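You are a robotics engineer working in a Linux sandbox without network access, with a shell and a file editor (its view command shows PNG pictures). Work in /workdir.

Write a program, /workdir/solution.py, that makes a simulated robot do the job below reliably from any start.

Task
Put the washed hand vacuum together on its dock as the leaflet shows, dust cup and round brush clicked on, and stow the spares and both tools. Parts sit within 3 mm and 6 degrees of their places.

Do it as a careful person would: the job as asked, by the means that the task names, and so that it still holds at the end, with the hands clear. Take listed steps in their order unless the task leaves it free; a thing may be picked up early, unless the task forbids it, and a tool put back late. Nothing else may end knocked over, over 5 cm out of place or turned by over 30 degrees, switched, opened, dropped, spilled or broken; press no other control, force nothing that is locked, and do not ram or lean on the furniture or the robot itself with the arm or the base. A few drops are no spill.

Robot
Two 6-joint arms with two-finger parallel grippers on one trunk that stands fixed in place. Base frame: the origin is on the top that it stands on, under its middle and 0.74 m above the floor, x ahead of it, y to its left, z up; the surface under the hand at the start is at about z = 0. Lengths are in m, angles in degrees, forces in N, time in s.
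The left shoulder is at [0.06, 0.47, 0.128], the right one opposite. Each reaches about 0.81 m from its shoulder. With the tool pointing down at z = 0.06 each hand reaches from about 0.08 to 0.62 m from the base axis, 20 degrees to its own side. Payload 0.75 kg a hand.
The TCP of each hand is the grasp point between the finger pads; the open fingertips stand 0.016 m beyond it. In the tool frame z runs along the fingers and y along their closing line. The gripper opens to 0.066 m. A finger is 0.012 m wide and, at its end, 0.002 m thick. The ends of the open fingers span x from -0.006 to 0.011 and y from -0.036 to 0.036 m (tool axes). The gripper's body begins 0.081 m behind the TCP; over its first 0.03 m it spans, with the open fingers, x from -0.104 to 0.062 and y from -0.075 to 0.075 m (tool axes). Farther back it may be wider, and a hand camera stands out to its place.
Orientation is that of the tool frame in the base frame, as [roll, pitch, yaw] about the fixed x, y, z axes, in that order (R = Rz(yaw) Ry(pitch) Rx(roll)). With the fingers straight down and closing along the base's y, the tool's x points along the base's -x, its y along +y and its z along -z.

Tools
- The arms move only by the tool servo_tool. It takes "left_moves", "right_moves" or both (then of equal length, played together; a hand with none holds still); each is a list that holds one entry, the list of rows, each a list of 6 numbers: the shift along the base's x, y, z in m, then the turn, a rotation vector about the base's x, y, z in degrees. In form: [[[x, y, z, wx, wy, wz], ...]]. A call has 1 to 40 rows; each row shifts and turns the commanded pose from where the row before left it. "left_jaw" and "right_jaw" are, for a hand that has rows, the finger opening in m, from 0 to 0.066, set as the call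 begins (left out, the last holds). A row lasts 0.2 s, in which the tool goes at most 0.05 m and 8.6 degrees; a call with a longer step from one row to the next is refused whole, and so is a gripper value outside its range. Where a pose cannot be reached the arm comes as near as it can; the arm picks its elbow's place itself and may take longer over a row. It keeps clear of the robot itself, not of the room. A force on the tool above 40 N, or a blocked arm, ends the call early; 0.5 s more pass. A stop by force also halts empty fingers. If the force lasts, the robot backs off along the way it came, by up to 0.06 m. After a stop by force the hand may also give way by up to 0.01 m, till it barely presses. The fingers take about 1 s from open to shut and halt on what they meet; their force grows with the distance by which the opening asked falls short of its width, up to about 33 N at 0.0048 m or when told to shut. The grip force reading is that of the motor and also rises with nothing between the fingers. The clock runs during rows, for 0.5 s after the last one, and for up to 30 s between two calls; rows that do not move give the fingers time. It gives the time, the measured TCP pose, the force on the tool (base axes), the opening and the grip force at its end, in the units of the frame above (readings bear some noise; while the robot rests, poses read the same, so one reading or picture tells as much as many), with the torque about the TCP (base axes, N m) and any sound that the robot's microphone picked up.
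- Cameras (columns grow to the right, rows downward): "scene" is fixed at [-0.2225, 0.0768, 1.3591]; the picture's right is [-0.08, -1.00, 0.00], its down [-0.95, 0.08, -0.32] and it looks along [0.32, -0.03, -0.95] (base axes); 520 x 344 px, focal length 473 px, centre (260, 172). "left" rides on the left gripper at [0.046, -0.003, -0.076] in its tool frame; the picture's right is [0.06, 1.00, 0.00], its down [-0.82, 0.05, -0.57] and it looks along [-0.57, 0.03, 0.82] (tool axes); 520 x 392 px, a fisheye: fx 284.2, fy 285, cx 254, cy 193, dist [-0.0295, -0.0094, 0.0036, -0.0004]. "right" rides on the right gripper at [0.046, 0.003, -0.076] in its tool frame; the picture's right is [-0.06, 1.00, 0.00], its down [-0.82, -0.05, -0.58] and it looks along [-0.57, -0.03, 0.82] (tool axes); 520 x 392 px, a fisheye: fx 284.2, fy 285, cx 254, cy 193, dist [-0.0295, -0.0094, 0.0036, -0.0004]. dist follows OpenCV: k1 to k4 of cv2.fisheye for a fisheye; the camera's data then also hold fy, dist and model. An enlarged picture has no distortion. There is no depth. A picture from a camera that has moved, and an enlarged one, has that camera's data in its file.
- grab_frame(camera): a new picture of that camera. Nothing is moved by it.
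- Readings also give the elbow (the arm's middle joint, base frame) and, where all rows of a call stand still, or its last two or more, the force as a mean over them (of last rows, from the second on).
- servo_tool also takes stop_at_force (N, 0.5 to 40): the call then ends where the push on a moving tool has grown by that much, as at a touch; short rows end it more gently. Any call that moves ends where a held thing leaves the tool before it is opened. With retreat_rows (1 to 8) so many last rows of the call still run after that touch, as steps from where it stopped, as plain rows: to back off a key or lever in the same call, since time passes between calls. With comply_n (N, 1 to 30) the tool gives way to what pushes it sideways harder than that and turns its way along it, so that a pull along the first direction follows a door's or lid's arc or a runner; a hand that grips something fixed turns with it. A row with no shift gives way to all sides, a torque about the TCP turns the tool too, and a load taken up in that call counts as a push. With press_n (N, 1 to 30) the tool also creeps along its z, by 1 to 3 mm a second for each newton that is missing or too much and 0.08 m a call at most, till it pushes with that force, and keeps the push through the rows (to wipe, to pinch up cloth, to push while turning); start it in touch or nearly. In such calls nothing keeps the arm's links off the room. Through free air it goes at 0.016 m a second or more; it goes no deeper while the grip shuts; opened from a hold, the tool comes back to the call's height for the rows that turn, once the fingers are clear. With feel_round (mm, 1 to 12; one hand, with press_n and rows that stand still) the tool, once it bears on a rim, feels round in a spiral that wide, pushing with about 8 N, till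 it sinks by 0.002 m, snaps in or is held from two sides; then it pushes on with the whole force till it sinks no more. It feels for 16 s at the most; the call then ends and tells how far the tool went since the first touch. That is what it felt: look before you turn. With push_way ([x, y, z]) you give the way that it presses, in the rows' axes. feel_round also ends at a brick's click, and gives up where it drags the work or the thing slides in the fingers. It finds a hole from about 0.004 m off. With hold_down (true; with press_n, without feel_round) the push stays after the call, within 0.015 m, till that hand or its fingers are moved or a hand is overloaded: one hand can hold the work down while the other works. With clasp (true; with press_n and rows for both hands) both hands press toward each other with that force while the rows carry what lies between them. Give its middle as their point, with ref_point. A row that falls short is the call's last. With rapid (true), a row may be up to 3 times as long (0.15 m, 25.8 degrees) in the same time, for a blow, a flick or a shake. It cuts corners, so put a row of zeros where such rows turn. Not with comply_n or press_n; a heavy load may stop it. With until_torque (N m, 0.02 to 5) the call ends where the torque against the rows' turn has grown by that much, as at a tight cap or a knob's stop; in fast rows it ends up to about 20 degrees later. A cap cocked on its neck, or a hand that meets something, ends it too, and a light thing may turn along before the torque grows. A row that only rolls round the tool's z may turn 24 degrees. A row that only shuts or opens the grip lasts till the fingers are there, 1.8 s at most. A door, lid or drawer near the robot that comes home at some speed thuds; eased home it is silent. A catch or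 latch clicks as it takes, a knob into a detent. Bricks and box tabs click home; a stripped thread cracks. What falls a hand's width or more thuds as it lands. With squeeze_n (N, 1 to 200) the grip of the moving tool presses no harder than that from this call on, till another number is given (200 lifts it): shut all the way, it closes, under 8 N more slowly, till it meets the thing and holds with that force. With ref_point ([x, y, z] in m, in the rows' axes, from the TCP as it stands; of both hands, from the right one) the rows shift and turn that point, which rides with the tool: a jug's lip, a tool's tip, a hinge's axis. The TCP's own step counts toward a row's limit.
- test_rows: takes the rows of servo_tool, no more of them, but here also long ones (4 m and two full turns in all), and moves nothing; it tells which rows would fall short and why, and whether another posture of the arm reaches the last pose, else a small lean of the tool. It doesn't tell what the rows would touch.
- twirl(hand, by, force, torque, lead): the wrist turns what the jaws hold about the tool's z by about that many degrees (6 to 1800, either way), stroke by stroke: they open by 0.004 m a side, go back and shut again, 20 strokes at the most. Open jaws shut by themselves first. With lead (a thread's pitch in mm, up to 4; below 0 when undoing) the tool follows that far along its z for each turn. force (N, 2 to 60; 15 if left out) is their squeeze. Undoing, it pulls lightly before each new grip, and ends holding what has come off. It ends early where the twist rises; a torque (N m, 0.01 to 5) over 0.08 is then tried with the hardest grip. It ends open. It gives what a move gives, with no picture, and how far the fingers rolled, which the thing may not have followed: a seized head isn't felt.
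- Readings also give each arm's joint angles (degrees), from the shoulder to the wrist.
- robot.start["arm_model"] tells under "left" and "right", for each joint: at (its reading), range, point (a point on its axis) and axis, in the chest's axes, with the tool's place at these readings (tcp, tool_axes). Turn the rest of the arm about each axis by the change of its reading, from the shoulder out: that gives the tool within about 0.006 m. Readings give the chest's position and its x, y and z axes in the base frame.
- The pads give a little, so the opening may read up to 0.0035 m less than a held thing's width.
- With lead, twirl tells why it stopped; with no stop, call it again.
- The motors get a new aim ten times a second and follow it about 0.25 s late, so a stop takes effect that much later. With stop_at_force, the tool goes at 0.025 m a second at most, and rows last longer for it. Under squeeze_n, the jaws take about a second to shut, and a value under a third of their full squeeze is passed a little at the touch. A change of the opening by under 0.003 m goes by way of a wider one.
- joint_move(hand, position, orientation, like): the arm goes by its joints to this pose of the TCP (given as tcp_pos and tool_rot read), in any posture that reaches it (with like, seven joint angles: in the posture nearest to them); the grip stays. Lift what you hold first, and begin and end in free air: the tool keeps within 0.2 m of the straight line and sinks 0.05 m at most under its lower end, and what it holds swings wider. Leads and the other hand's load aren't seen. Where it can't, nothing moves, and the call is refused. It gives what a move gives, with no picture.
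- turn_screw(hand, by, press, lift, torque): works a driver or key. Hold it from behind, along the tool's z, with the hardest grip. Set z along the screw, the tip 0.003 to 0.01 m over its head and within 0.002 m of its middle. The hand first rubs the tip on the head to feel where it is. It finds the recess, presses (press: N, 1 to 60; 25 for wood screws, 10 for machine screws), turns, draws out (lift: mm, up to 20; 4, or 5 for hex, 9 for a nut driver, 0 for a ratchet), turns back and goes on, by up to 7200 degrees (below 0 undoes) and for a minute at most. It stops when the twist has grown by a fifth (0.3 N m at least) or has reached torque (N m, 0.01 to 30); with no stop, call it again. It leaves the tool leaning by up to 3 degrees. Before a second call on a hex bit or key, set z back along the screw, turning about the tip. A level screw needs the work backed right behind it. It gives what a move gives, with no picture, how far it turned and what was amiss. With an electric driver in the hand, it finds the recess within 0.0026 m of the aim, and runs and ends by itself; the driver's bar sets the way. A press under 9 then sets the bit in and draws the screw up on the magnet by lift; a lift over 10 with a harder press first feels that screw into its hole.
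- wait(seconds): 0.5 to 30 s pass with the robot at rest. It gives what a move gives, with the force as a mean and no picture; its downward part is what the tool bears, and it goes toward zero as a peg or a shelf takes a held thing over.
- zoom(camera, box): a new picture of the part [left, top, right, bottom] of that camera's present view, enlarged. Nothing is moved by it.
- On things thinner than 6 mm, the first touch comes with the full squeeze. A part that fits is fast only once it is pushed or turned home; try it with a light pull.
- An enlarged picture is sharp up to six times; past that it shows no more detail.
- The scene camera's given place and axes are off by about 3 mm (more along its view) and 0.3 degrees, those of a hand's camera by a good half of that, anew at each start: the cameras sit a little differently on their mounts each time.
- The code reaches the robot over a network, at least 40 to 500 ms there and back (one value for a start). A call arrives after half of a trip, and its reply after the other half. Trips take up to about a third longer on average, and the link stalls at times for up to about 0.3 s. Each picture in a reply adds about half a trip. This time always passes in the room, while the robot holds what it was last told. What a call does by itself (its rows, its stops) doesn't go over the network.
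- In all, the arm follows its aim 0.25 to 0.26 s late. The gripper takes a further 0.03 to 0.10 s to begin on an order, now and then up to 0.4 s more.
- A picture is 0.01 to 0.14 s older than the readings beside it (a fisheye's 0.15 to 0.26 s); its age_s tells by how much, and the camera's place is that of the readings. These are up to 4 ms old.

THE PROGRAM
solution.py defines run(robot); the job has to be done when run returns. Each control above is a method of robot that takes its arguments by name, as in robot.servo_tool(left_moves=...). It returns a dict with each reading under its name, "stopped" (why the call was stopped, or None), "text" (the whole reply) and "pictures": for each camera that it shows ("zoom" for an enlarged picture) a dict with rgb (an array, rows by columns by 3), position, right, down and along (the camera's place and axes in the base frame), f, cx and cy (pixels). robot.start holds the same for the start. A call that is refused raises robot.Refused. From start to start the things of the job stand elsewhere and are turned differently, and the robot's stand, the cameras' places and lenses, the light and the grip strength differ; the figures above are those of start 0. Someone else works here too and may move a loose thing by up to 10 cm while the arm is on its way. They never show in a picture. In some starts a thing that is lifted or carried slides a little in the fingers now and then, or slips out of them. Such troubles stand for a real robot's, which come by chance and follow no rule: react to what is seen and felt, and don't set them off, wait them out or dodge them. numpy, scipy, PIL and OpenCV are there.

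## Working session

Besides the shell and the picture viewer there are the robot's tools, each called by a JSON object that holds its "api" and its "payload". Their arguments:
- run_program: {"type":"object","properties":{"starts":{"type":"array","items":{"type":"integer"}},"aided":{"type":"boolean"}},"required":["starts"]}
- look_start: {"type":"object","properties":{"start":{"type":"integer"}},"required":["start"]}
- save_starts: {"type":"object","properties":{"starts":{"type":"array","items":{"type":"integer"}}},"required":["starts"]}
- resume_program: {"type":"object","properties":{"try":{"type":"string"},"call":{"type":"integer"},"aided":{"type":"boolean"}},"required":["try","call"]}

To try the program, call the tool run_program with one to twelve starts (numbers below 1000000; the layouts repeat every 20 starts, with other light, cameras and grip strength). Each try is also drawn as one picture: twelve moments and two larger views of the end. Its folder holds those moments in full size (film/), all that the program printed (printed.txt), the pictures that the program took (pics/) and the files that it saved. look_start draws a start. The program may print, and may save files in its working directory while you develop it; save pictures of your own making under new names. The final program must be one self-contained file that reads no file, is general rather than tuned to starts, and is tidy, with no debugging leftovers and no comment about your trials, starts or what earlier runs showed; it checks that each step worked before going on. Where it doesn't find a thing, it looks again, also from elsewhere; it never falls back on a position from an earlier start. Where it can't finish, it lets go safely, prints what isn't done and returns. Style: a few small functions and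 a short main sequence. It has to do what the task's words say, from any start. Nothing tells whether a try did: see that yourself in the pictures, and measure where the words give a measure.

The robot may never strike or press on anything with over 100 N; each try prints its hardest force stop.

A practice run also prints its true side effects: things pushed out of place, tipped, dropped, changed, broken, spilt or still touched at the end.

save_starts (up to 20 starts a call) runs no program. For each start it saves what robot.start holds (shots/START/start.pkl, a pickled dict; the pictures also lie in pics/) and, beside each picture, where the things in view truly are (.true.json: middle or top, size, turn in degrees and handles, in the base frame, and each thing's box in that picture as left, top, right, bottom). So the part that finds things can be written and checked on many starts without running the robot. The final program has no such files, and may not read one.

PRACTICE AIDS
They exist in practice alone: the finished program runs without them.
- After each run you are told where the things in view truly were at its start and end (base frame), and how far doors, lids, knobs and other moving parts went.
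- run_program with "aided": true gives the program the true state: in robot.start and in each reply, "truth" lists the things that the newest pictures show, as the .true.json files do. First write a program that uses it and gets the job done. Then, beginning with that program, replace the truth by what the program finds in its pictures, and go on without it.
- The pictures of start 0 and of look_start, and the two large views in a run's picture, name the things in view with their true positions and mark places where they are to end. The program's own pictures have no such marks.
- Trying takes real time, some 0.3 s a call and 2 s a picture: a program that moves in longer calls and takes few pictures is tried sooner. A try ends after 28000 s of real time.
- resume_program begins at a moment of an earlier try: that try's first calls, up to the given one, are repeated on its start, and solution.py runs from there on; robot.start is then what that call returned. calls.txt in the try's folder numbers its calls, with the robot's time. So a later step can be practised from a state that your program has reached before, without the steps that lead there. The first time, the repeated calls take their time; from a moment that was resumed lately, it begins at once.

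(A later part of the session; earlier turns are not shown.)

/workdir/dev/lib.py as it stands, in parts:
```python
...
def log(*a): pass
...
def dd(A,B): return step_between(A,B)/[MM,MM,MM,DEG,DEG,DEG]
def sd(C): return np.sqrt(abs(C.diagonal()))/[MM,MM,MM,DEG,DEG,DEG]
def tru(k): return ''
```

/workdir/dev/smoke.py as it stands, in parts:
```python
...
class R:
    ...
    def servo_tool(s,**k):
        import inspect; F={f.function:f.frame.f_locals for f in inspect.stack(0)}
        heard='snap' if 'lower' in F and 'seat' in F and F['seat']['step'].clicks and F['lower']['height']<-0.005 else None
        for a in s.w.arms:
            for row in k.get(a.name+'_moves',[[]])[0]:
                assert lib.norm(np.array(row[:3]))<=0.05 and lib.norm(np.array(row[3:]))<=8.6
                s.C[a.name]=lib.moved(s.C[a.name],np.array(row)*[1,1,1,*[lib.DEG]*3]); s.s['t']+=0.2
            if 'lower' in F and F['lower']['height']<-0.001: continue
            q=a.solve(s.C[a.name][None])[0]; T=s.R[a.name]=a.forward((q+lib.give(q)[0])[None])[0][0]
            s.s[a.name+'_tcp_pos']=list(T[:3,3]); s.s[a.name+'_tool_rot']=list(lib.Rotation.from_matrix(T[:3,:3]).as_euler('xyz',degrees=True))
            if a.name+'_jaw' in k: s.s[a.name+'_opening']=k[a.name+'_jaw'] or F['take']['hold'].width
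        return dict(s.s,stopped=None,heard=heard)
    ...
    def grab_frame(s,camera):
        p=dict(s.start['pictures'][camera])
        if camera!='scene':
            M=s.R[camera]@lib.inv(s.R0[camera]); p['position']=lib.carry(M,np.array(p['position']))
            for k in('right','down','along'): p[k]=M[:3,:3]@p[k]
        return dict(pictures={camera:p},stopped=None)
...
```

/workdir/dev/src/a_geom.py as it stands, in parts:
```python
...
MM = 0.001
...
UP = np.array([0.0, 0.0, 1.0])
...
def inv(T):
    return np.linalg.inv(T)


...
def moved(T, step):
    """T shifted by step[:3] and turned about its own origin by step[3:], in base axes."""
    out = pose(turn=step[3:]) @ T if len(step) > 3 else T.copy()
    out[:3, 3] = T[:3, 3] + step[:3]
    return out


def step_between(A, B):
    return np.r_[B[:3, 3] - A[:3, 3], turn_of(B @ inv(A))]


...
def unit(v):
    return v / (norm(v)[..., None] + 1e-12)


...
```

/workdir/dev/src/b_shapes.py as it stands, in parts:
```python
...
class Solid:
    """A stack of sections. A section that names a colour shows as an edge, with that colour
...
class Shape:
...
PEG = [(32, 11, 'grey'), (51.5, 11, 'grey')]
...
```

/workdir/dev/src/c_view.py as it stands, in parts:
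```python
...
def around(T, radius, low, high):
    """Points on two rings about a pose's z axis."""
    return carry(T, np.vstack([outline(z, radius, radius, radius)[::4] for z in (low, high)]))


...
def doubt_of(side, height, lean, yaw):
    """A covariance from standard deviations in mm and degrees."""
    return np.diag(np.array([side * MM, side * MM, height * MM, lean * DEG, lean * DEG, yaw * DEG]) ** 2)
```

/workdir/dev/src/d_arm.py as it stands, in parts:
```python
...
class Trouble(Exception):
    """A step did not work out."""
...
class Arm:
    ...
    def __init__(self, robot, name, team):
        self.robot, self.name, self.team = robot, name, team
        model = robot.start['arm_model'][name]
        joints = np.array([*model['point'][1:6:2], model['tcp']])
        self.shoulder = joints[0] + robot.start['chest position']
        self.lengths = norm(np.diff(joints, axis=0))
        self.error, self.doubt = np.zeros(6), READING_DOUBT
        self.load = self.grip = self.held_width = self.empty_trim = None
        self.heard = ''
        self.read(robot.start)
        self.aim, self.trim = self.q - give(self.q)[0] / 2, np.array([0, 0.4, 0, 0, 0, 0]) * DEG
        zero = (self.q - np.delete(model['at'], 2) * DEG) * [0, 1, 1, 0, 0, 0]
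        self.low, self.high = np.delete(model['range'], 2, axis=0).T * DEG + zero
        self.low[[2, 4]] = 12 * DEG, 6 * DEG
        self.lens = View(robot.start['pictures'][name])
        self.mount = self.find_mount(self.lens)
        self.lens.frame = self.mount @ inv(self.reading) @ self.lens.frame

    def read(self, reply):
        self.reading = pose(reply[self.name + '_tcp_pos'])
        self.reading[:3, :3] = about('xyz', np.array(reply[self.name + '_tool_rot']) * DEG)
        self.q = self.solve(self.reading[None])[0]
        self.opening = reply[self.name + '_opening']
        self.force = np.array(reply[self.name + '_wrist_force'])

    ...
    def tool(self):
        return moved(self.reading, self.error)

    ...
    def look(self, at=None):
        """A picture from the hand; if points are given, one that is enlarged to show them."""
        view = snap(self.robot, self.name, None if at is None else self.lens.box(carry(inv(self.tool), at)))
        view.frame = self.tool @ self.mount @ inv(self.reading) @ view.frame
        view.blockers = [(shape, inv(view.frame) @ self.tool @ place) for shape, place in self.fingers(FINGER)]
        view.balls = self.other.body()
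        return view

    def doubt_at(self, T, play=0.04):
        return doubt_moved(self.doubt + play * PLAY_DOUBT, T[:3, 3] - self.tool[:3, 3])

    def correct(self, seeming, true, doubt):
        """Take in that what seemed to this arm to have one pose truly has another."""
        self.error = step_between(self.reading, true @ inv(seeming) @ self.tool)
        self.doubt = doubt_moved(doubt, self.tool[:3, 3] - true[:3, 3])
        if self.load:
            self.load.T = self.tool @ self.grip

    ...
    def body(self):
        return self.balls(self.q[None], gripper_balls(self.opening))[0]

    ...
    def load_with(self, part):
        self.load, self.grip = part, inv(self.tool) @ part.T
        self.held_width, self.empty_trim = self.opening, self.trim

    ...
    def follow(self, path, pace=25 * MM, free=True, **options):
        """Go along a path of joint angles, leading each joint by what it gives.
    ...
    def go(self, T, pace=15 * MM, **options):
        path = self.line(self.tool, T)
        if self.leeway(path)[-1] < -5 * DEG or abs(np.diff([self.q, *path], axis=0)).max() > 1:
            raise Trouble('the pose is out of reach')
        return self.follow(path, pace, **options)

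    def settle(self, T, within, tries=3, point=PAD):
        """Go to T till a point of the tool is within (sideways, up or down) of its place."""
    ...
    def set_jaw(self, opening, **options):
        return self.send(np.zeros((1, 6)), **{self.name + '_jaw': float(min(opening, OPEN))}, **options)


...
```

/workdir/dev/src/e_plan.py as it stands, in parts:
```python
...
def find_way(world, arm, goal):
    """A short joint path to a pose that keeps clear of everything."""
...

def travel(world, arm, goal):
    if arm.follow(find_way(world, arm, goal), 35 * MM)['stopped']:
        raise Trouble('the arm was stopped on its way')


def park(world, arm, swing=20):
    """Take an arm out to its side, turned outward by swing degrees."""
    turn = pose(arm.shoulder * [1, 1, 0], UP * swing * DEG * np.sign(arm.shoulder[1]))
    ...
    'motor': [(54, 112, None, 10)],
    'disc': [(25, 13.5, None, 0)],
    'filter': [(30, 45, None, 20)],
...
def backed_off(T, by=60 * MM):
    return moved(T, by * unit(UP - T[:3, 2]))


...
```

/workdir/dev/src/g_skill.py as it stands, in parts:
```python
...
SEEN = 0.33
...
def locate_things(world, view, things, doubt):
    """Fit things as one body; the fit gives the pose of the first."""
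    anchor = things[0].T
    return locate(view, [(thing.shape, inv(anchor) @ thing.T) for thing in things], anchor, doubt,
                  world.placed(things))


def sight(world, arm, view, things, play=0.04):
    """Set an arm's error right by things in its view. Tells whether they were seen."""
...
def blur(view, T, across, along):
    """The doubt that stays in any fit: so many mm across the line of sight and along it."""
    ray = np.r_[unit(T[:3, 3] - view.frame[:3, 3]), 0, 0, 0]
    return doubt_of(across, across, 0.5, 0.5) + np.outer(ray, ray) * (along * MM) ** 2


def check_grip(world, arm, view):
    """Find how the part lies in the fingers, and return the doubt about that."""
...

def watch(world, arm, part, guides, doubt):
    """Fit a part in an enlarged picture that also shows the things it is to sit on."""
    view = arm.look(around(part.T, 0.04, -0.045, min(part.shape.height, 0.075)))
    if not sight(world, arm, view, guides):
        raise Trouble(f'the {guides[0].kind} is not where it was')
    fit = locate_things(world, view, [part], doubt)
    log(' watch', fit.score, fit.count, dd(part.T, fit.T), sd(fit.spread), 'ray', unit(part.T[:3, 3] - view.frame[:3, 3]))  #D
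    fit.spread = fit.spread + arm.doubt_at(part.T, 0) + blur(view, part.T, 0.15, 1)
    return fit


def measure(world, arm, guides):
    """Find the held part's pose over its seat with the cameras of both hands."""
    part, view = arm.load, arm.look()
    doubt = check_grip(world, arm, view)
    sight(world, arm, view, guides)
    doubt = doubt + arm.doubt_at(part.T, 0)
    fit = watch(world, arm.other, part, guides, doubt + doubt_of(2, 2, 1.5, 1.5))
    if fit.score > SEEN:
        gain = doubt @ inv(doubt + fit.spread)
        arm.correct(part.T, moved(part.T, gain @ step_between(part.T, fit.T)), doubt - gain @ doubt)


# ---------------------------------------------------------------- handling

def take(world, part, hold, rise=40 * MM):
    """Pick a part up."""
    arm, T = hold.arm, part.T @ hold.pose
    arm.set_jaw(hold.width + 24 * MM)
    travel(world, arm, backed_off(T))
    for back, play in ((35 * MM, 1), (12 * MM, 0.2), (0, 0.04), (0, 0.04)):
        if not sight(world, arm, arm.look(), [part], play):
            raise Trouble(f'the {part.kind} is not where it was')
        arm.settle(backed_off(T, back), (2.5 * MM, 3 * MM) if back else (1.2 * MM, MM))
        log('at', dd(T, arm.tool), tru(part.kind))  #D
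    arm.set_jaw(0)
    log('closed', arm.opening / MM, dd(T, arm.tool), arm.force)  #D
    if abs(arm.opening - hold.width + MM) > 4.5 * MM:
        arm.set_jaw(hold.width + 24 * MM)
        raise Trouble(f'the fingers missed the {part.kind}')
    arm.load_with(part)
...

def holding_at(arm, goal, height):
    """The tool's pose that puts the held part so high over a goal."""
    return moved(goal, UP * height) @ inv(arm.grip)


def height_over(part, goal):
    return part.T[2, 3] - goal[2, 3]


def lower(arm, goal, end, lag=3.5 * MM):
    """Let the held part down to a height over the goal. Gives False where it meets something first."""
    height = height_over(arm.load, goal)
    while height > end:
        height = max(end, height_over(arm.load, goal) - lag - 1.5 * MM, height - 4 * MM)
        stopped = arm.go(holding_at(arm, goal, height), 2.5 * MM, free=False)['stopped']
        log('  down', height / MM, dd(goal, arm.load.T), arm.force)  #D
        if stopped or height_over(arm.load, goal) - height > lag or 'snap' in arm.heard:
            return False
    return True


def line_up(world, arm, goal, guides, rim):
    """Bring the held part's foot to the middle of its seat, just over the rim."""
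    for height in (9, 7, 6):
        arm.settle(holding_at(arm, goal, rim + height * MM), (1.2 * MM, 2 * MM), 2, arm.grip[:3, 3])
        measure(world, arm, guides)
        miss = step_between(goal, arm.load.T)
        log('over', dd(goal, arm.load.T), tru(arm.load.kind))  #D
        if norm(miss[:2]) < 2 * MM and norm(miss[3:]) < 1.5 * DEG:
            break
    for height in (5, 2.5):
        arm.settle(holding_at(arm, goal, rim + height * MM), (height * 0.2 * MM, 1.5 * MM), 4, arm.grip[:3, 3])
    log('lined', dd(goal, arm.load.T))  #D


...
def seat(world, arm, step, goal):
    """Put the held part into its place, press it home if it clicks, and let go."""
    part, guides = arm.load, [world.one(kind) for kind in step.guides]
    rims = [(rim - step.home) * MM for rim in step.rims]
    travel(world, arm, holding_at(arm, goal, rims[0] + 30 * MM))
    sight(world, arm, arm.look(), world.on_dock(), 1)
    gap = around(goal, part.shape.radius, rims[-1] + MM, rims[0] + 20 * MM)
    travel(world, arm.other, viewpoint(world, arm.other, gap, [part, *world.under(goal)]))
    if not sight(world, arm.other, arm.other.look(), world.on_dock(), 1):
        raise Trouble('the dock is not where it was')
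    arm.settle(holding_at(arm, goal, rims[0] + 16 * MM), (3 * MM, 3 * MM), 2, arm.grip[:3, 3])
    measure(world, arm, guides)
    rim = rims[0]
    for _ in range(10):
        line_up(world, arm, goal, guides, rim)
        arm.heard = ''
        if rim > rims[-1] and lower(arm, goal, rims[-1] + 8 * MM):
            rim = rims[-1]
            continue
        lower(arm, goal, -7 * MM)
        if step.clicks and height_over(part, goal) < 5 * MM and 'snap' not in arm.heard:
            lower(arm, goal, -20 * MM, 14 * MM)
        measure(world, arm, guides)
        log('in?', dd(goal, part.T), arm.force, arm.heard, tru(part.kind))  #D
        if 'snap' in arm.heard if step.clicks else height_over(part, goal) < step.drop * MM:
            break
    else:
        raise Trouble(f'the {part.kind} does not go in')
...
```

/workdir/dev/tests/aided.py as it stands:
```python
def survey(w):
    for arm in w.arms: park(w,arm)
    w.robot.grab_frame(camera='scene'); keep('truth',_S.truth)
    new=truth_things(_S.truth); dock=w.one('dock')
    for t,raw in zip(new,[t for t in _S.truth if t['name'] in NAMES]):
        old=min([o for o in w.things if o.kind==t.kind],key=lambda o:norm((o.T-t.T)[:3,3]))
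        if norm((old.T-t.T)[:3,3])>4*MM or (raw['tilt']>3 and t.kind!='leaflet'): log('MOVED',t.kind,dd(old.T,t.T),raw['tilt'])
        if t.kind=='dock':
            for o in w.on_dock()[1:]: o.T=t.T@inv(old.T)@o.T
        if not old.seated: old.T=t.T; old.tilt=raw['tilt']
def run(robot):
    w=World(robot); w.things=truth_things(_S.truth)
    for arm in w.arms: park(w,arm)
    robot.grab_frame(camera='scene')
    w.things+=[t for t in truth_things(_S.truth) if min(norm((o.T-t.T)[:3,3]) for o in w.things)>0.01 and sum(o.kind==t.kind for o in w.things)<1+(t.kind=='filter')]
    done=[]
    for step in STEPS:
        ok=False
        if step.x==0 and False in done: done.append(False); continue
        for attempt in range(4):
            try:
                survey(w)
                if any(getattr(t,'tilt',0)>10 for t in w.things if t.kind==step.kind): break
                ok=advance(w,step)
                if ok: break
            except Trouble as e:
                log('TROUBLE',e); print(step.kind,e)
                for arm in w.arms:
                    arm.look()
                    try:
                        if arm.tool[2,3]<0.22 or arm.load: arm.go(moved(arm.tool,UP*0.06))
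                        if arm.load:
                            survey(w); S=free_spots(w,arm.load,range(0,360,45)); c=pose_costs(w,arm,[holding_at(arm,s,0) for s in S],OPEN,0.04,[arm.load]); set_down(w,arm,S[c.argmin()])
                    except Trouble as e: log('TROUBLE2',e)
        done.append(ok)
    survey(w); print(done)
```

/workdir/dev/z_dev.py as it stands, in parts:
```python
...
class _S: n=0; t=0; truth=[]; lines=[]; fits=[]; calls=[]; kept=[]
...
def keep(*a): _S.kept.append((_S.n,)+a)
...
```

```bash
cd /workdir/dev; cat > ed.py <<'E'
def sub(f,*pairs):
    f='/workdir/dev/'+f; s=open(f).read()
    for a,b in zip(pairs[::2],pairs[1::2]):
        assert s.count(a)==1,(s.count(a),a); s=s.replace(a,b)
    open(f,'w').write(s)
def between(f,a,b,new):
    f='/workdir/dev/'+f; s=open(f).read(); i=s.index(a); j=s.index(b,i) if b else len(s)
    open(f,'w').write(s[:i]+new+s[j:])
E
python - <<'E'
from ed import *
between('src/b_shapes.py',"PEG = ","    'guard'","""PEG = [(32, 11, 'grey'), (50, 11), (52, 10, 'grey')]
SHAPES = {
    'dock': Shape(Solid([(0, 147.5, 52.5, 10.5, 'black'), (8.5, 147.5, 52.5, 10.5),
                         (8.51, 150, 55, 12.3, 'white'), (32, 150, 55, 12.3, 'white')],
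                        [(-122, (32, 15.8, 'black')), (-66, (32, 20.8, 15.8, 0.1, 'black')),
                         (0, (32, 23.3, 'black'))], spacing=4),
                  Solid(PEG, x=64), Solid(PEG, x=116)),
    'motor': Shape(Solid([(0, 19.7, 'white'), (4, 22.5), (66, 22.5), (88.5, 27), (114, 27, 'copper'),
                          (121, 27, 'white'), (125, 27), (125.01, 22.5), (131, 22.5), (133, 21.1)],
                         [(0, (133, 14.1, 'copper'))])),
    'disc': Shape(Solid([(0, 11, 'green'), (1.2, 12.4), (10.9, 12.4), (12.1, 11.2)], [(0, (12.3, 10.15, 'felt'))])),
    'filter': Shape(Solid([(0, 11.2, 'orange'), (2, 12.7), (12, 12.7), (12.01, 14.9), (16, 14.9, 'white'),
                           (50, 14.9, 'orange'), (53, 14.9), (55, 13)])),
""")
sub('src/e_plan.py',"(25, 13.5, None, 0)","(25, 15.5, None, 0)")
between('src/g_skill.py',"def watch(","def holding_at",'''def watch(world, arm, part, guides, doubt):
    """Fit a part in an enlarged picture that also shows the things it is to sit on."""
    top = guides[0].T[2, 3] + guides[0].shape.height - part.T[2, 3]
    view = arm.look(around(part.T, 0.04, top - 0.05, max(top + 0.03, min(part.shape.height, 0.065))))
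    if not sight(world, arm, view, guides):
        raise Trouble(f'the {guides[0].kind} is not where it was')
    fit = locate_things(world, view, [part], doubt)
    log(' watch', fit.score, fit.count, dd(part.T, fit.T), sd(fit.spread), 'ray', unit(part.T[:3, 3] - view.frame[:3, 3]))  #D
    fit.spread = fit.spread + arm.doubt_at(part.T, 0) + blur(view, part.T, 0.15, 2)
    return fit


def measure(world, arm, guides):
    """Find the held part's pose over its seat with the cameras of both hands."""
    part, view = arm.load, arm.look()
    doubt = check_grip(world, arm, view)
    sight(world, arm, view, guides)
    doubt = doubt + arm.doubt_at(part.T, 0)
    fit = watch(world, arm.other, part, guides, doubt + doubt_of(2, 2, 1.5, 1.5))
    if fit.score > SEEN:
        gain = doubt @ inv(doubt + fit.spread)
        arm.correct(part.T, moved(part.T, gain @ step_between(part.T, fit.T)), doubt - gain @ doubt)


# ---------------------------------------------------------------- handling

def take(world, part, hold, rise=40 * MM):
    """Pick a part up."""
    arm, T = hold.arm, part.T @ hold.pose
    arm.set_jaw(hold.width + 24 * MM)
    travel(world, arm, backed_off(T))
    arm.way_back = backed_off(T)
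    for back, play in ((35 * MM, 1), (12 * MM, 0.2), (0, 0.04), (0, 0.04)):
        view = arm.look(None if back else around(part.T, part.shape.radius + 6 * MM, 0, part.shape.height))
        if not sight(world, arm, view, [part], play):
            raise Trouble(f'the {part.kind} is not where it was')
        arm.settle(backed_off(T, back), (2.5 * MM, 3 * MM) if back else (1.2 * MM, MM))
        log('at', dd(T, arm.tool), tru(part.kind))  #D
    arm.set_jaw(0)
    log('closed', arm.opening / MM, dd(T, arm.tool), arm.force)  #D
    if abs(arm.opening - hold.width + MM) > 4.5 * MM:
        arm.set_jaw(hold.width + 24 * MM)
        raise Trouble(f'the fingers missed the {part.kind}')
    arm.load_with(part)
    arm.go(moved(arm.tool, UP * rise), 8 * MM)
    check_grip(world, arm, arm.look())
    log('lifted', arm.opening / MM, dd(inv(hold.pose), arm.grip), tru(part.kind))  #D


''')
between('src/g_skill.py',"def lower(","def line_up",'''def lower(arm, goal, end, lag=3.5 * MM):
    """Let the held part down to a height over the goal. Gives False where it meets something first."""
    asked = got = height_over(arm.load, goal)
    while asked > end:
        asked = max(end, min(asked - MM, got - lag - 0.5 * MM), asked - 4 * MM)
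        stopped = arm.go(holding_at(arm, goal, asked), 2.5 * MM, free=False)['stopped']
        before, got = got, height_over(arm.load, goal)
        log('  down', asked / MM, dd(goal, arm.load.T), arm.force)  #D
        if stopped or 'snap' in arm.heard or got - asked > lag and before - got < 0.7 * MM:
            return False
    return True


''')
sub('src/g_skill.py',"""    travel(world, arm, holding_at(arm, goal, rims[0] + 30 * MM))
""","""    travel(world, arm, holding_at(arm, goal, rims[0] + 30 * MM))
""","lower(arm, goal, -7 * MM)","lower(arm, goal, -8 * MM)")
sub('src/g_skill.py',"""    arm.way_back = backed_off(T)
""","")
sub('src/e_plan.py',"""def travel(world, arm, goal):
    if arm.follow(find_way(world, arm, goal), 35 * MM)['stopped']:
        raise Trouble('the arm was stopped on its way')
""","""def travel(world, arm, goal):
    \"\"\"Go to a pose in free air, which is also where the arm backs off to if its work there fails.\"\"\"
    path, arm.refuge = find_way(world, arm, goal), None
    if arm.follow(path, 35 * MM)['stopped']:
        raise Trouble('the arm was stopped on its way')
    arm.refuge = goal
""")
sub('src/d_arm.py',"        self.heard = ''\n","        self.heard, self.refuge = '', None\n")
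sub('tests/aided.py',"if arm.tool[2,3]<0.22 or arm.load: arm.go(moved(arm.tool,UP*0.06))","if arm.refuge is not None: arm.go(arm.refuge,8*MM)")
sub('tests/aided.py',"""    w.robot.grab_frame(camera='scene'); keep('truth',_S.truth)
""","""    w.robot.grab_frame(camera='scene'); keep('truth',_S.truth,[a.body() for a in w.arms])
""")
E
python build.py aided; python smoke.py 7 | tail -3
```

```text
1147 lines
KeyError: "local variable ''height'' is not defined"

calls 54 sim 41 real 1 cpu 2
```

```bash
cd /workdir/dev; sed -i "s/F\['lower'\]\['height'\]/F['lower']['asked']/g; s/<-0.001: continue/<-0.0045: continue/; s/<-0.005 else/<-0.003 else/" smoke.py; python smoke.py 7 | tail -3
```

```text
upholstery the upholstery does not go in
[False, False, False, False, False, False, False, True, False, False]
calls 4537 sim 2822 real 31 cpu 31
```

{"api": "run_program", "payload": {"starts": [0,1,3,4,5,6,8,9,10,11], "aided": true}}

```text
start 0: the program ran to its end; ended at 1131 s after 766 calls; force stops 60, the hardest at 42 N; side effects: none; picture: runs/015_start0/film.png
truly, at the start (base frame, m): charging dock middle [0.348, 0.055, 0.026], turned -70.0 degrees; motor unit middle [0.271, 0.321, 0.067], turned -169.0 degrees; scent disc middle [0.177, 0.055, 0.006], turned 124.0 degrees; pleated filter middle [0.192, 0.304, 0.028], turned 110.0 degrees; mesh guard middle [0.512, -0.278, 0.026], turned 123.0 degrees; spare battery middle [0.135, -0.169, 0.031], turned -19.0 degrees; pleated filter middle [0.128, 0.228, 0.028], turned 161.0 degrees; crevice tool middle [0.308, -0.173, 0.058], turned 11.0 degrees; upholstery tool middle [0.463, -0.209, 0.03], turned -88.0 degrees; dust cup middle [0.098, 0.034, 0.053], turned -85.0 degrees; round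 dusting brush middle [0.221, -0.228, 0.028], turned -166.0 degrees; leaflet middle [0.583, 0.04, 0.133], turned -90.0 degrees
truly, at the end (base frame, m): charging dock middle [0.349, 0.056, 0.026], turned -70.0 degrees; motor unit middle [0.349, 0.055, 0.075], turned 169.0 degrees; pleated filter middle [0.308, 0.17, 0.036], turned 140.0 degrees; mesh guard middle [0.348, 0.055, 0.167], turned 137.0 degrees; spare battery middle [0.327, 0.118, 0.039], turned -70.0 degrees; crevice tool middle [0.265, -0.511, 0.012], turned -58.0 degrees; upholstery tool middle [0.413, -0.235, 0.03], turned -47.0 degrees; dust cup middle [0.349, 0.055, 0.186], turned -49.0 degrees; round dusting brush middle [0.349, 0.055, 0.247], turned 117.0 degrees
crevice the crevice does not go in
upholstery the upholstery is not where it was
upholstery the upholstery is not where it was
upholstery the upholstery is not where it was
upholstery the upholstery is not where it was
[True, True, True, True, True, True, True, True, False, False]
calls 766 sim 1131 real 1291 cpu 81

start 1: the program ran to its end; ended at 724 s after 521 calls; force stops 0; side effects: none; picture: runs/015_start1/film.png
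truly, at the start (base frame, m): charging dock middle [0.33, 0.05, 0.026], turned -86.0 degrees; motor unit middle [0.186, 0.061, 0.067], turned -115.0 degrees; scent disc middle [0.178, -0.065, 0.006], turned -32.0 degrees; pleated filter middle [0.139, 0.244, 0.028], turned 131.0 degrees; mesh guard middle [0.305, -0.256, 0.026], turned 91.0 degrees; spare battery middle [0.34, -0.167, 0.031], turned 76.0 degrees; pleated filter middle [0.308, 0.364, 0.028], turned -179.0 degrees; crevice tool middle [0.108, 0.022, 0.058], turned 103.0 degrees; upholstery tool middle [0.426, -0.334, 0.03], turned -113.0 degrees; dust cup middle [0.488, 0.221, 0.053], turned 102.0 degrees; round dusting brush middle [0.147, -0.207, 0.028], turned 42.0 degrees; leaflet middle [0.546, -0.066, 0.133], turned -83.0 degrees
truly, at the end (base frame, m): charging dock middle [0.33, 0.05, 0.026], turned -86.0 degrees; motor unit middle [0.331, 0.05, 0.075], turned -104.0 degrees; mesh guard middle [0.331, 0.05, 0.167], turned 67.0 degrees; spare battery middle [0.326, 0.116, 0.039], turned 94.0 degrees; pleated filter middle [0.322, 0.171, 0.036], turned 173.0 degrees; crevice tool middle [0.335, -0.014, 0.09], turned 94.0 degrees; upholstery tool middle [0.339, -0.066, 0.062], turned -87.0 degrees; dust cup middle [0.331, 0.05, 0.186], turned 95.0 degrees; round dusting brush middle [0.331, 0.05, 0.247], turned 79.0 degrees
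[True, True, True, True, True, True, True, True, True, True]
calls 521 sim 724 real 806 cpu 59

start 3: the program ran to its end; ended at 1594 s after 968 calls; force stops 0; side effects: none; picture: runs/015_start3/film.png
truly, at the start (base frame, m): charging dock middle [0.334, -0.06, 0.026], turned -90.0 degrees; motor unit middle [0.366, 0.159, 0.067], turned -124.0 degrees; scent disc middle [0.445, 0.13, 0.006], turned -98.0 degrees; pleated filter middle [0.225, 0.034, 0.028], turned 153.0 degrees; mesh guard middle [0.432, -0.283, 0.026], turned -143.0 degrees; spare battery middle [0.156, 0.049, 0.031], turned 25.0 degrees; pleated filter middle [0.35, 0.348, 0.028], turned -63.0 degrees; crevice tool middle [0.295, -0.368, 0.058], turned 112.0 degrees; upholstery tool middle [0.157, -0.255, 0.03], turned -141.0 degrees; dust cup middle [0.192, 0.203, 0.053], turned -158.0 degrees; round dusting brush middle [0.441, 0.012, 0.028], turned -174.0 degrees; leaflet middle [0.583, -0.06, 0.133], turned -90.0 degrees
truly, at the end (base frame, m): charging dock middle [0.334, -0.06, 0.026], turned -90.0 degrees; motor unit middle [0.335, -0.059, 0.075], turned -118.0 degrees; scent disc middle [0.335, -0.059, 0.129], turned 160.0 degrees; pleated filter middle [0.442, -0.176, 0.028], turned 97.0 degrees; mesh guard middle [0.432, -0.283, 0.026], turned -143.0 degrees; spare battery middle [0.334, 0.005, 0.039], turned 89.0 degrees; pleated filter middle [0.334, 0.061, 0.036], turned -105.0 degrees; crevice tool middle [0.334, -0.123, 0.09], turned 91.0 degrees; upholstery tool middle [0.334, -0.176, 0.062], turned -90.0 degrees; dust cup middle [0.192, 0.203, 0.053], turned -158.0 degrees; round dusting brush middle [0.441, 0.012, 0.028], turned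 -174.0 degrees
filter the filter does not go in
filter the filter does not go in
filter the filter does not go in
filter the filter does not go in
[True, True, False, False, False, False, True, True, True, True]
calls 968 sim 1593 real 1674 cpu 82

start 4: the program ran to its end; ended at 793 s after 534 calls; force stops 0; side effects: none; picture: runs/015_start4/film.png
truly, at the start (base frame, m): charging dock middle [0.353, 0.026, 0.026], turned 89.0 degrees; motor unit middle [0.199, 0.092, 0.067], turned 23.0 degrees; scent disc middle [0.148, 0.0, 0.006], turned 162.0 degrees; pleated filter middle [0.064, 0.219, 0.028], turned -149.0 degrees; mesh guard middle [0.221, 0.272, 0.026], turned 77.0 degrees; spare battery middle [0.32, -0.203, 0.031], turned 130.0 degrees; pleated filter middle [0.176, -0.13, 0.028], turned -96.0 degrees; crevice tool middle [0.418, -0.183, 0.058], turned -156.0 degrees; upholstery tool middle [0.221, -0.041, 0.03], turned 18.0 degrees; dust cup middle [0.336, 0.23, 0.053], turned -25.0 degrees; round dusting brush middle [0.347, -0.286, 0.028], turned -131.0 degrees; leaflet middle [0.564, 0.016, 0.133], turned -92.0 degrees
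truly, at the end (base frame, m): charging dock middle [0.353, 0.026, 0.026], turned 89.0 degrees; motor unit middle [0.353, 0.027, 0.075], turned 19.0 degrees; mesh guard middle [0.352, 0.026, 0.167], turned 112.0 degrees; spare battery middle [0.351, -0.039, 0.039], turned -91.0 degrees; pleated filter middle [0.35, -0.095, 0.036], turned -118.0 degrees; crevice tool middle [0.354, 0.09, 0.09], turned -91.0 degrees; upholstery tool middle [0.356, 0.141, 0.062], turned -91.0 degrees; dust cup middle [0.353, 0.027, 0.186], turned 1.0 degrees; round dusting brush middle [0.353, 0.027, 0.247], turned 148.0 degrees
[True, True, True, True, True, True, True, True, True, True]
calls 534 sim 793 real 855 cpu 63

start 5: the program ran to its end; ended at 158 s after 100 calls; force stops 0; side effects: vac motor is still touched; vac disc is still touched; picture: runs/015_start5/film.png
truly, at the start (base frame, m): charging dock middle [0.334, 0.04, 0.026], turned -90.0 degrees; motor unit middle [0.219, 0.308, 0.067], turned 1.0 degrees; scent disc middle [0.432, -0.059, 0.006], turned 61.0 degrees; pleated filter middle [0.158, 0.117, 0.028], turned 169.0 degrees; mesh guard middle [0.284, -0.18, 0.026], turned -130.0 degrees; spare battery middle [0.36, -0.157, 0.031], turned -7.0 degrees; pleated filter middle [0.223, 0.167, 0.028], turned 151.0 degrees; crevice tool middle [0.241, 0.004, 0.058], turned 6.0 degrees; upholstery tool middle [0.309, -0.256, 0.03], turned -5.0 degrees; dust cup middle [0.305, 0.326, 0.053], turned -70.0 degrees; round dusting brush middle [0.1, -0.037, 0.028], turned -96.0 degrees; leaflet middle [0.573, -0.004, 0.133], turned -88.0 degrees
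truly, at the end (base frame, m): charging dock middle [0.334, 0.04, 0.026], turned -90.0 degrees; motor unit middle [0.252, -0.551, 0.184], turned -97.0 degrees; scent disc middle [0.281, -0.556, 0.241], turned 45.0 degrees; pleated filter middle [0.158, 0.117, 0.028], turned 169.0 degrees; mesh guard middle [0.284, -0.18, 0.026], turned -130.0 degrees; spare battery middle [0.36, -0.157, 0.031], turned -7.0 degrees; pleated filter middle [0.223, 0.167, 0.028], turned 151.0 degrees; crevice tool middle [0.241, 0.004, 0.058], turned 6.0 degrees; upholstery tool middle [0.309, -0.256, 0.03], turned -5.0 degrees; dust cup middle [0.305, 0.326, 0.053], turned -70.0 degrees; round dusting brush middle [0.1, -0.037, 0.028], turned -96.0 degrees
disc the motor is not where it was
Traceback (most recent call last):
  File "solution.py", line 1140, in run
    try: _run(_Proxy(robot))
         ~~~~^^^^^^^^^^^^^^^
  File "solution.py", line 1082, in run
    ok=advance(w,step)
  File "solution.py", line 1037, in advance
    puts = holds(world, parts[0], goal, (step.rims[0] - step.home + 30) * MM, world.under(goal)[1:])
                        ~~~~~^^^
IndexError: list index out of range

calls 100 sim 157 real 210 cpu 9

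start 6: the program ran to its end; ended at 548 s after 342 calls; force stops 0; side effects: none; picture: runs/015_start6/film.png
truly, at the start (base frame, m): charging dock middle [0.385, 0.049, 0.026], turned -83.0 degrees; motor unit middle [0.411, 0.429, 0.067], turned -81.0 degrees; scent disc middle [0.217, 0.261, 0.006], turned -89.0 degrees; pleated filter middle [0.43, 0.316, 0.028], turned 50.0 degrees; mesh guard middle [0.253, 0.17, 0.026], turned -54.0 degrees; spare battery middle [0.199, 0.049, 0.031], turned 74.0 degrees; pleated filter middle [0.301, 0.314, 0.028], turned 4.0 degrees; crevice tool middle [0.221, -0.139, 0.058], turned 173.0 degrees; upholstery tool middle [0.307, -0.233, 0.03], turned -29.0 degrees; dust cup middle [0.16, 0.162, 0.053], turned 26.0 degrees; round dusting brush middle [0.244, -0.046, 0.028], turned 80.0 degrees; leaflet middle [0.576, 0.015, 0.133], turned -90.0 degrees
truly, at the end (base frame, m): charging dock middle [0.385, 0.049, 0.026], turned -83.0 degrees; motor unit middle [0.384, 0.049, 0.075], turned -130.0 degrees; pleated filter middle [0.43, 0.316, 0.028], turned 50.0 degrees; mesh guard middle [0.253, 0.17, 0.026], turned -54.0 degrees; spare battery middle [0.377, 0.114, 0.039], turned 96.0 degrees; pleated filter middle [0.371, 0.17, 0.036], turned -23.0 degrees; crevice tool middle [0.392, -0.014, 0.09], turned 98.0 degrees; upholstery tool middle [0.398, -0.065, 0.062], turned -84.0 degrees; dust cup middle [0.16, 0.162, 0.053], turned 26.0 degrees; round dusting brush middle [0.244, -0.046, 0.028], turned 80.0 degrees
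disc the disc slipped out of the fingers
disc the disc is not where it was
disc the disc is not where it was
disc the disc is not where it was
[True, False, False, False, False, False, True, True, True, True]
calls 342 sim 547 real 594 cpu 30

start 8: the program ran to its end; ended at 183 s after 113 calls; force stops 0; side effects: vac motor is still touched; vac disc is still touched; picture: runs/015_start8/film.png
truly, at the start (base frame, m): charging dock middle [0.425, -0.053, 0.026], turned -90.0 degrees; motor unit middle [0.169, 0.091, 0.067], turned -46.0 degrees; scent disc middle [0.401, 0.264, 0.006], turned -60.0 degrees; pleated filter middle [0.557, 0.302, 0.028], turned -68.0 degrees; mesh guard middle [0.088, -0.127, 0.026], turned 123.0 degrees; spare battery middle [0.14, -0.278, 0.031], turned 20.0 degrees; pleated filter middle [0.29, 0.179, 0.028], turned -108.0 degrees; crevice tool middle [0.398, -0.362, 0.058], turned -92.0 degrees; upholstery tool middle [0.335, -0.385, 0.03], turned 73.0 degrees; dust cup middle [0.213, 0.2, 0.053], turned 114.0 degrees; round dusting brush middle [0.286, -0.119, 0.028], turned 48.0 degrees; leaflet middle [0.621, -0.036, 0.133], turned -87.0 degrees
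truly, at the end (base frame, m): charging dock middle [0.425, -0.053, 0.026], turned -90.0 degrees; motor unit middle [0.268, 0.541, 0.175], turned 8.0 degrees; scent disc middle [0.289, 0.549, 0.237], turned 106.0 degrees; pleated filter middle [0.557, 0.302, 0.028], turned -68.0 degrees; mesh guard middle [0.088, -0.127, 0.026], turned 123.0 degrees; spare battery middle [0.14, -0.278, 0.031], turned 20.0 degrees; pleated filter middle [0.29, 0.179, 0.028], turned -108.0 degrees; crevice tool middle [0.398, -0.362, 0.058], turned -92.0 degrees; upholstery tool middle [0.335, -0.385, 0.03], turned 73.0 degrees; dust cup middle [0.213, 0.2, 0.053], turned 114.0 degrees; round dusting brush middle [0.286, -0.119, 0.028], turned 48.0 degrees
disc the motor is not where it was
Traceback (most recent call last):
  File "solution.py", line 1140, in run
    try: _run(_Proxy(robot))
         ~~~~^^^^^^^^^^^^^^^
  File "solution.py", line 1082, in run
    ok=advance(w,step)
  File "solution.py", line 1037, in advance
    puts = holds(world, parts[0], goal, (step.rims[0] - step.home + 30) * MM, world.under(goal)[1:])
                        ~~~~~^^^
IndexError: list index out of range

calls 113 sim 183 real 245 cpu 11

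start 9: the program ran to its end; ended at 449 s after 355 calls; force stops 0; side effects: vac battery on the floor; picture: runs/015_start9/film.png
truly, at the start (base frame, m): charging dock middle [0.239, 0.045, 0.026], turned 90.0 degrees; motor unit middle [0.308, 0.426, 0.067], turned 111.0 degrees; scent disc middle [0.15, 0.254, 0.006], turned -129.0 degrees; pleated filter middle [0.234, 0.331, 0.028], turned 14.0 degrees; mesh guard middle [0.088, 0.243, 0.026], turned 12.0 degrees; spare battery middle [0.116, 0.162, 0.031], turned 56.0 degrees; pleated filter middle [0.355, 0.244, 0.028], turned 124.0 degrees; crevice tool middle [0.356, -0.002, 0.058], turned -96.0 degrees; upholstery tool middle [0.088, 0.02, 0.03], turned 41.0 degrees; dust cup middle [0.006, 0.251, 0.053], turned -29.0 degrees; round dusting brush middle [0.298, -0.18, 0.028], turned 172.0 degrees; leaflet middle [0.52, 0.12, 0.133], turned -92.0 degrees
truly, at the end (base frame, m): charging dock middle [0.239, 0.045, 0.026], turned 90.0 degrees; motor unit middle [0.175, 0.579, 0.026], turned 77.0 degrees; scent disc middle [0.15, 0.254, 0.006], turned -129.0 degrees; pleated filter middle [0.234, 0.331, 0.028], turned 14.0 degrees; mesh guard middle [0.088, 0.243, 0.026], turned 12.0 degrees; pleated filter middle [0.24, -0.078, 0.036], turned 60.0 degrees; crevice tool middle [0.239, 0.109, 0.09], turned -89.0 degrees; upholstery tool middle [0.239, 0.16, 0.062], turned 90.0 degrees; dust cup middle [0.006, 0.251, 0.053], turned -29.0 degrees; round dusting brush middle [0.298, -0.18, 0.028], turned 172.0 degrees
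motor the motor does not go in
motor the motor is not where it was
battery the motor slipped out of the fingers
[False, False, False, False, False, False, False, True, True, True]
calls 355 sim 448 real 574 cpu 36

start 10: the program ran to its end; ended at 745 s after 498 calls; force stops 0; side effects: none; picture: runs/015_start10/film.png
truly, at the start (base frame, m): charging dock middle [0.317, 0.059, 0.026], turned -88.0 degrees; motor unit middle [0.316, 0.307, 0.067], turned -90.0 degrees; scent disc middle [0.126, 0.21, 0.006], turned -144.0 degrees; pleated filter middle [0.388, 0.257, 0.028], turned -63.0 degrees; mesh guard middle [0.178, 0.079, 0.026], turned 115.0 degrees; spare battery middle [0.186, -0.144, 0.031], turned -27.0 degrees; pleated filter middle [0.261, 0.395, 0.028], turned 31.0 degrees; crevice tool middle [0.173, -0.224, 0.058], turned 91.0 degrees; upholstery tool middle [0.135, -0.02, 0.03], turned -96.0 degrees; dust cup middle [0.409, 0.41, 0.053], turned 110.0 degrees; round dusting brush middle [0.28, -0.3, 0.028], turned 39.0 degrees; leaflet middle [0.56, 0.04, 0.133], turned -87.0 degrees
truly, at the end (base frame, m): charging dock middle [0.317, 0.059, 0.026], turned -88.0 degrees; motor unit middle [0.317, 0.06, 0.075], turned -122.0 degrees; mesh guard middle [0.317, 0.06, 0.167], turned 122.0 degrees; spare battery middle [0.315, 0.125, 0.039], turned -89.0 degrees; pleated filter middle [0.314, 0.181, 0.036], turned 4.0 degrees; crevice tool middle [0.319, -0.004, 0.09], turned 91.0 degrees; upholstery tool middle [0.321, -0.056, 0.062], turned -88.0 degrees; dust cup middle [0.317, 0.06, 0.186], turned 60.0 degrees; round dusting brush middle [0.317, 0.06, 0.247], turned -26.0 degrees
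guard the guard is not where it was
brush the brush is not where it was
[True, True, True, True, True, True, True, True, True, True]
calls 498 sim 745 real 840 cpu 50

start 11: the program ran to its end; ended at 962 s after 602 calls; force stops 0; side effects: none; picture: runs/015_start11/film.png
truly, at the start (base frame, m): charging dock middle [0.317, 0.044, 0.026], turned -92.0 degrees; motor unit middle [0.141, 0.207, 0.067], turned -19.0 degrees; scent disc middle [0.184, 0.046, 0.006], turned -100.0 degrees; pleated filter middle [0.068, -0.11, 0.028], turned 63.0 degrees; mesh guard middle [0.195, -0.209, 0.026], turned -126.0 degrees; spare battery middle [0.329, -0.234, 0.031], turned 167.0 degrees; pleated filter middle [0.252, 0.275, 0.028], turned -178.0 degrees; crevice tool middle [0.004, -0.132, 0.058], turned 96.0 degrees; upholstery tool middle [0.301, -0.357, 0.03], turned 45.0 degrees; dust cup middle [0.083, 0.116, 0.053], turned -136.0 degrees; round dusting brush middle [0.168, -0.061, 0.028], turned -53.0 degrees; leaflet middle [0.52, -0.138, 0.133], turned -91.0 degrees
truly, at the end (base frame, m): charging dock middle [0.317, 0.044, 0.026], turned -92.0 degrees; motor unit middle [0.316, 0.044, 0.075], turned -5.0 degrees; pleated filter middle [0.322, 0.165, 0.036], turned 121.0 degrees; mesh guard middle [0.316, 0.043, 0.167], turned -9.0 degrees; spare battery middle [0.32, 0.109, 0.039], turned 88.0 degrees; crevice tool middle [0.315, -0.02, 0.09], turned 88.0 degrees; upholstery tool middle [0.312, -0.072, 0.062], turned 88.0 degrees; dust cup middle [0.316, 0.044, 0.186], turned -106.0 degrees; round dusting brush middle [0.316, 0.044, 0.247], turned -21.0 degrees
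disc the disc slipped out of the fingers
battery the battery slipped out of the fingers
[True, True, True, True, True, True, True, True, True, True]
calls 602 sim 962 real 982 cpu 72
```

```bash
cd /workdir/dev; for s in 0 1 3 4 5 6 8 10 11; do echo "-- $s"; ./lg 15:$s 30 170 "=====|closed|lifted|lined|down|in\?|opened|END|STOP|SOUND|TROUBLE|MOVED" | awk '/===== disc/{p=1} /===== (filter|battery)/{exit} p' | sed 's/yaw [-0-9.]* //' | cut -c1-120 | head -13; done
```

```text
-- 0
52 ===== disc 0.53 left 0.03 10.00
62 closed 21.80 [-0.61 0.8 -0.1 -0.0 0.4 -0.0] [0.5 -1.8 7.]
64 lifted 21.80 [-1.28 0.2 0.3 -0.5 -0.3 0.0] disc xyz [175, 55, 44] tilt 0 foot 38
76 lined [-0.08 -0.13 27.1 0.1 -0. -0.1]
77 down 23.19 [-0.93 -0.6 22.5 -0.2 0.1 0.0] [5.9 -10.4 2.2]
78 down 19.19 [0.5 -0.03 19.3 -0.1 -0.1 0.1] [1.8 -3.4 2.4]
79 down 15.39 [1.4 -0.61 19. -0.3 -0.4 0.1] [0.1 -1.1 11.7]
81 in? [0.61 -0.06 18.9 -0.7 -0.5 -0.1] [0.1 -1.1 11.7] disc xyz [349, 54, 142] tilt 1 foot 136
83 opened [0.4 -0.2 0. -0.11 -0.19 0.0]
86 END [0. 0. 0. 0. 0. -0.] disc xyz [347, 56, 123] tilt 0 foot 117
-- 1
51 ===== disc 0.44 left 0.03 10.00
62 closed 21.90 [0.08 0.2 -0.7 -0.2 -0.0 0.0] [0.4 -3.5 8.1]
64 lifted 21.90 [-1.33 0.7 -0.0 0. 0.3 0.0] disc xyz [178, -66, 47] tilt 0 foot 40
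83 lined [-0.55 -0.43 26.7 -0.0 0.1 0.1]
84 down 22.73 [0.06 0.8 22.3 0.1 -0.1 -0.0] [3.5 -5.2 0.6]
85 down 18.73 [0.95 0.3 18.9 -0.2 -0.3 -0.0] [1.4 -3.7 10.4]
86 down 14.94 [1.56 -0.6 19.0 -0.6 -0.6 0.0] [1.2 1.2 11.9]
88 in? [0.44 0.84 18.5 -0.7 -1.1 -0.2] [1.2 1.2 11.9] disc xyz [332, 49, 142] tilt 1 foot 136
90 opened [-0.1 -0.1 0.1 -0.05 0.09 0.0]
93 END [0. 0. 0. -0. 0. -0.] disc xyz [331, 50, 123] tilt 0 foot 117
-- 3
57 ===== disc 1.93 left 0.03 20.00
67 closed 22.30 [-1. -0.49 -0.7 -0.2 0.0 -0.4] [-1.5 1.6 1.8]
69 lifted 22.30 [-1.87 0.3 0.2 -0.4 -0.1 -0.1] disc xyz [447, 130, 49] tilt 1 foot 43
82 lined [0.16 -0.26 25.4 0.1 0.0 -0.1]
83 down 21.41 [1.13 0.1 22.9 0.0 -0.3 0.3] [7. -11.7 3.6]
84 down 18.92 [-0.04 -1.1 23.3 -0.2 0.0 -0.1] [6. -11.2 3.3]
86 in? [-0.04 -0.84 23.4 -0.1 -0.1 -0.1] [6. -11.2 3.3] disc xyz [334, -62, 147] tilt 1 foot 140
94 lined [0.01 -0.28 27.0 -0.0 -0.1 -0.2]
95 down 23.06 [-0.35 -0.0 23.7 -0.0 0.0 0.1] [-0.2 0.1 -1.6]
96 down 19.76 [-0.5 0.69 20.2 0.0 0.1 0.1] [3.4 -7.3 3.]
97 down 16.25 [0.67 -0.3 19.1 -0.3 -0.2 0.1] [1.5 -4.1 7.7]
98 down 15.17 [0.67 -0.5 17.8 -0.3 -0.2 0.1] [3.1 -5.7 11.2]
99 down 13.87 [1.04 -1.0 17.6 -0.6 -0.4 0.2] [4.2 -6.6 14.8]
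-- 4
58 ===== disc 0.38 left 0.03 10.00
68 closed 22.30 [-0.97 0.9 -1.7 -0.0 0.0 0.2] [0.3 -0.8 5.6]
70 lifted 22.30 [-2.18 -0.2 -0.7 -0. 0.2 0.2] disc xyz [147, -1, 46] tilt 0 foot 40
84 lined [0.14 0.15 25.6 -0. -0.0 0.0]
85 down 21.64 [-0.59 -0.2 20.3 -0.0 0.0 -0.0] [1.6 -1.6 4.6]
86 down 17.64 [0.22 -1.8 20.5 -0.5 -0.2 -0.0] [-2. 3.2 7.3]
87 down 16.55 [-0.11 -1.6 20.4 -0.4 -0.1 -0.0] [1.1 -3. 12.]
89 in? [-0.57 -0.81 19.9 -1.2 -0.7 -0.2] [1.1 -3. 12.] disc xyz [352, 24, 143] tilt 1 foot 137
91 opened [0.1 0.1 -0.1 -0. -0. 0.]
94 END [0. 0. 0. -0. 0. -0.] disc xyz [352, 25, 123] tilt 0 foot 117
-- 5
51 ===== disc 1.75 right 0.03 20.00
62 closed 21.80 [1.4 1.28 1.1 0.1 -0.3 0.1] [-0.4 -0.6 -0.3]
64 lifted 21.80 [1.98 -0.1 0.8 0.1 0.2 0.4] disc xyz [434, -58, 46] tilt 0 foot 40
80 lined [0.7 0.41 30.27 0.1 0.0 0.]
81 down 26.27 [1.25 -0.6 26.2 -0.0 -0.0 -0.0] [4.9 6.9 2.4]
82 down 22.27 [0.85 -0.1 24.1 -0.0 -0.0 -0.0] [4.6 6.4 2.5]
83 down 20.17 [-0.24 -0.0 19.0 -0.1 -0.1 -0.1] [7.6 11.3 1.8]
84 down 16.17 [0.51 -0.1 18.2 -0.0 -0.2 -0.] [6.2 10.3 1.7]
85 down 14.27 [0.46 -0.2 15.3 0.1 -0.0 0.0] [-2.6 -1.7 0.]
86 down 11.37 [2.3 2.02 15.4 0.8 -0.4 -0.1] [4.9 6.1 13.2]
88 in? [0.5 0.84 14.05 2.0 -1.2 -0.7] [4.9 6.1 13.2] disc xyz [335, 42, 139] tilt 1 foot 132
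90 opened [0.5 0.1 0.1 0.16 -0.1 0.12]
93 TROUBLE the motor is not where it was
-- 6
54 ===== disc 0.59 left 0.03 10.00
66 closed 21.80 [-0.66 0.5 0.5 -0.1 0.0 -0.3] [2.4 -4.6 -0.1]
68 lifted 21.80 [-0.89 0.3 1.3 0.0 -0.0 -0.3] disc xyz [217, 262, 47] tilt 0 foot 41
81 lined [0.1 -0. 26.52 0.02 -0.0 -0.3]
82 down 22.52 [0.1 -0.37 22.1 -0.1 -0.0 0.0] [5. -7. 2.4]
83 down 18.52 [0.01 -0. 17.3 0.0 -0.0 -0.1] [3.2 -3.8 3.2]
84 TROUBLE the disc slipped out of the fingers
86 STOPPED stopped in row 1 (left hand): the held thing left the tool; the commanded pose is now the measured one
91 MOVED disc [0.29 0.18 -15.0 0.1 -0.1 -16.0] 0
91 ===== disc 2.86 left 0.03 10.00
94 TROUBLE the disc is not where it was
100 ===== disc 2.86 left 0.03 10.00
103 TROUBLE the disc is not where it was
-- 8
51 ===== disc 4.58 left 0.03 30.00
63 closed 22.40 [-0.44 0.5 -1.5 0.1 0.1 -0.5] [0.7 -0.4 2.4]
65 lifted 22.40 [-1. 0.1 -1.33 -0.7 0.2 -0.2] disc xyz [402, 264, 46] tilt 0 foot 40
82 lined [0.12 0.36 27.4 -0.1 0.2 -0.1]
83 down 23.49 [-0.67 -1.0 24.7 0. -0.0 -0.1] [3. -6.2 2.7]
84 down 20.70 [0.38 -0.4 24.6 -0.1 -0.1 0.1] [4.5 -4.8 -1.8]
86 in? [0.41 -0.4 24.36 0.2 0.3 0.0] [4.5 -4.8 -1.8] disc xyz [425, -54, 148] tilt 0 foot 141
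96 lined [-0.06 -0.42 26.2 0.0 0.0 0.0]
97 down 22.25 [0.05 -0.3 21.9 -0.0 0.3 0.1] [7.2 -12.6 2.]
98 down 18.25 [0.17 -0.8 20.8 -0.4 -0.2 -0.1] [7.5 -12.4 2.8]
99 down 16.87 [0.07 -0.9 20.5 -0.4 -0.2 -0.0] [-0.8 1.7 5.]
101 in? [0.24 -1.06 19.8 -1.3 2.1 0.3] [-0.8 1.7 5.] disc xyz [425, -55, 143] tilt 3 foot 136
103 opened [-0.9 -2.6 -0.4 -0.58 0.18 -0.3]
-- 10
52 ===== disc 0.15 left 0.03 0.00
62 closed 22.00 [-0.21 0.4 -0.4 0.2 -0.2 0.0] [1.2 0.3 3.1]
64 lifted 22.00 [-0.89 -0.3 0.2 0.4 -0.0 0.0] disc xyz [126, 209, 47] tilt 0 foot 41
76 lined [-0.38 0.24 26.7 -0.0 0.0 0.0]
77 down 22.71 [0.47 0.0 21.1 -0. 0.1 0.0] [1. -3.4 4.]
78 down 18.71 [0.27 -0.2 20.7 -0. 0.1 -0.0] [3. -3.7 1.9]
79 down 16.72 [-0.22 -1.0 18.6 -0.0 -0.1 -0.0] [5.8 -7.9 1.1]
80 down 14.61 [0.52 -0.7 17.7 -0.2 -0.2 0.1] [5.8 -10.4 4.7]
81 down 13.61 [0.58 -0.8 17.7 -0.4 -0.1 0.0] [-2.9 3.1 2.6]
83 in? [0.35 -0.94 17.5 -1.2 -0.0 0.1] [-2.9 3.1 2.6] disc xyz [318, 58, 141] tilt 1 foot 134
85 opened [-1.2 -1.1 0.5 -0.11 0.17 -0.]
88 END [0. 0. 0. 0. 0. -0.] disc xyz [317, 59, 123] tilt 0 foot 117
-- 11
52 ===== disc 0.26 left 0.03 10.00
66 closed 22.00 [0.28 -1.1 -0. 0.0 0.2 0.1] [-0.7 1. 1.8]
68 lifted 22.00 [-0.04 0.2 0.2 -0.9 0.1 0.2] disc xyz [184, 45, 47] tilt 1 foot 41
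69 STOPPED stopped in row 9 (left hand): the held thing left the tool; the commanded pose is now the measured one
69 SOUND heard thud
69 TROUBLE the disc slipped out of the fingers
74 MOVED disc [-91.27 -88.33 -194.2 -0.4 0.1 138.7] 0
74 ===== disc 0.92 left 0.03 0.00
90 closed 21.70 [0.37 -0.4 0.9 -0.0 -0.0 -0.1] [-2.6 7.7 0.3]
92 lifted 21.70 [-0.52 1.4 1.1 -0.5 -0.6 -0.1] disc xyz [223, -46, 47] tilt 0 foot 41
111 lined [0.03 0.18 26.9 0.0 0.0 0.0]
112 down 22.97 [-0.72 0.4 23.5 0.1 0.1 -0.1] [2.5 -5. 2.9]
113 down 19.58 [-0.47 0.6 19.8 0.1 0.0 -0.2] [3.6 -6.4 3.1]
```

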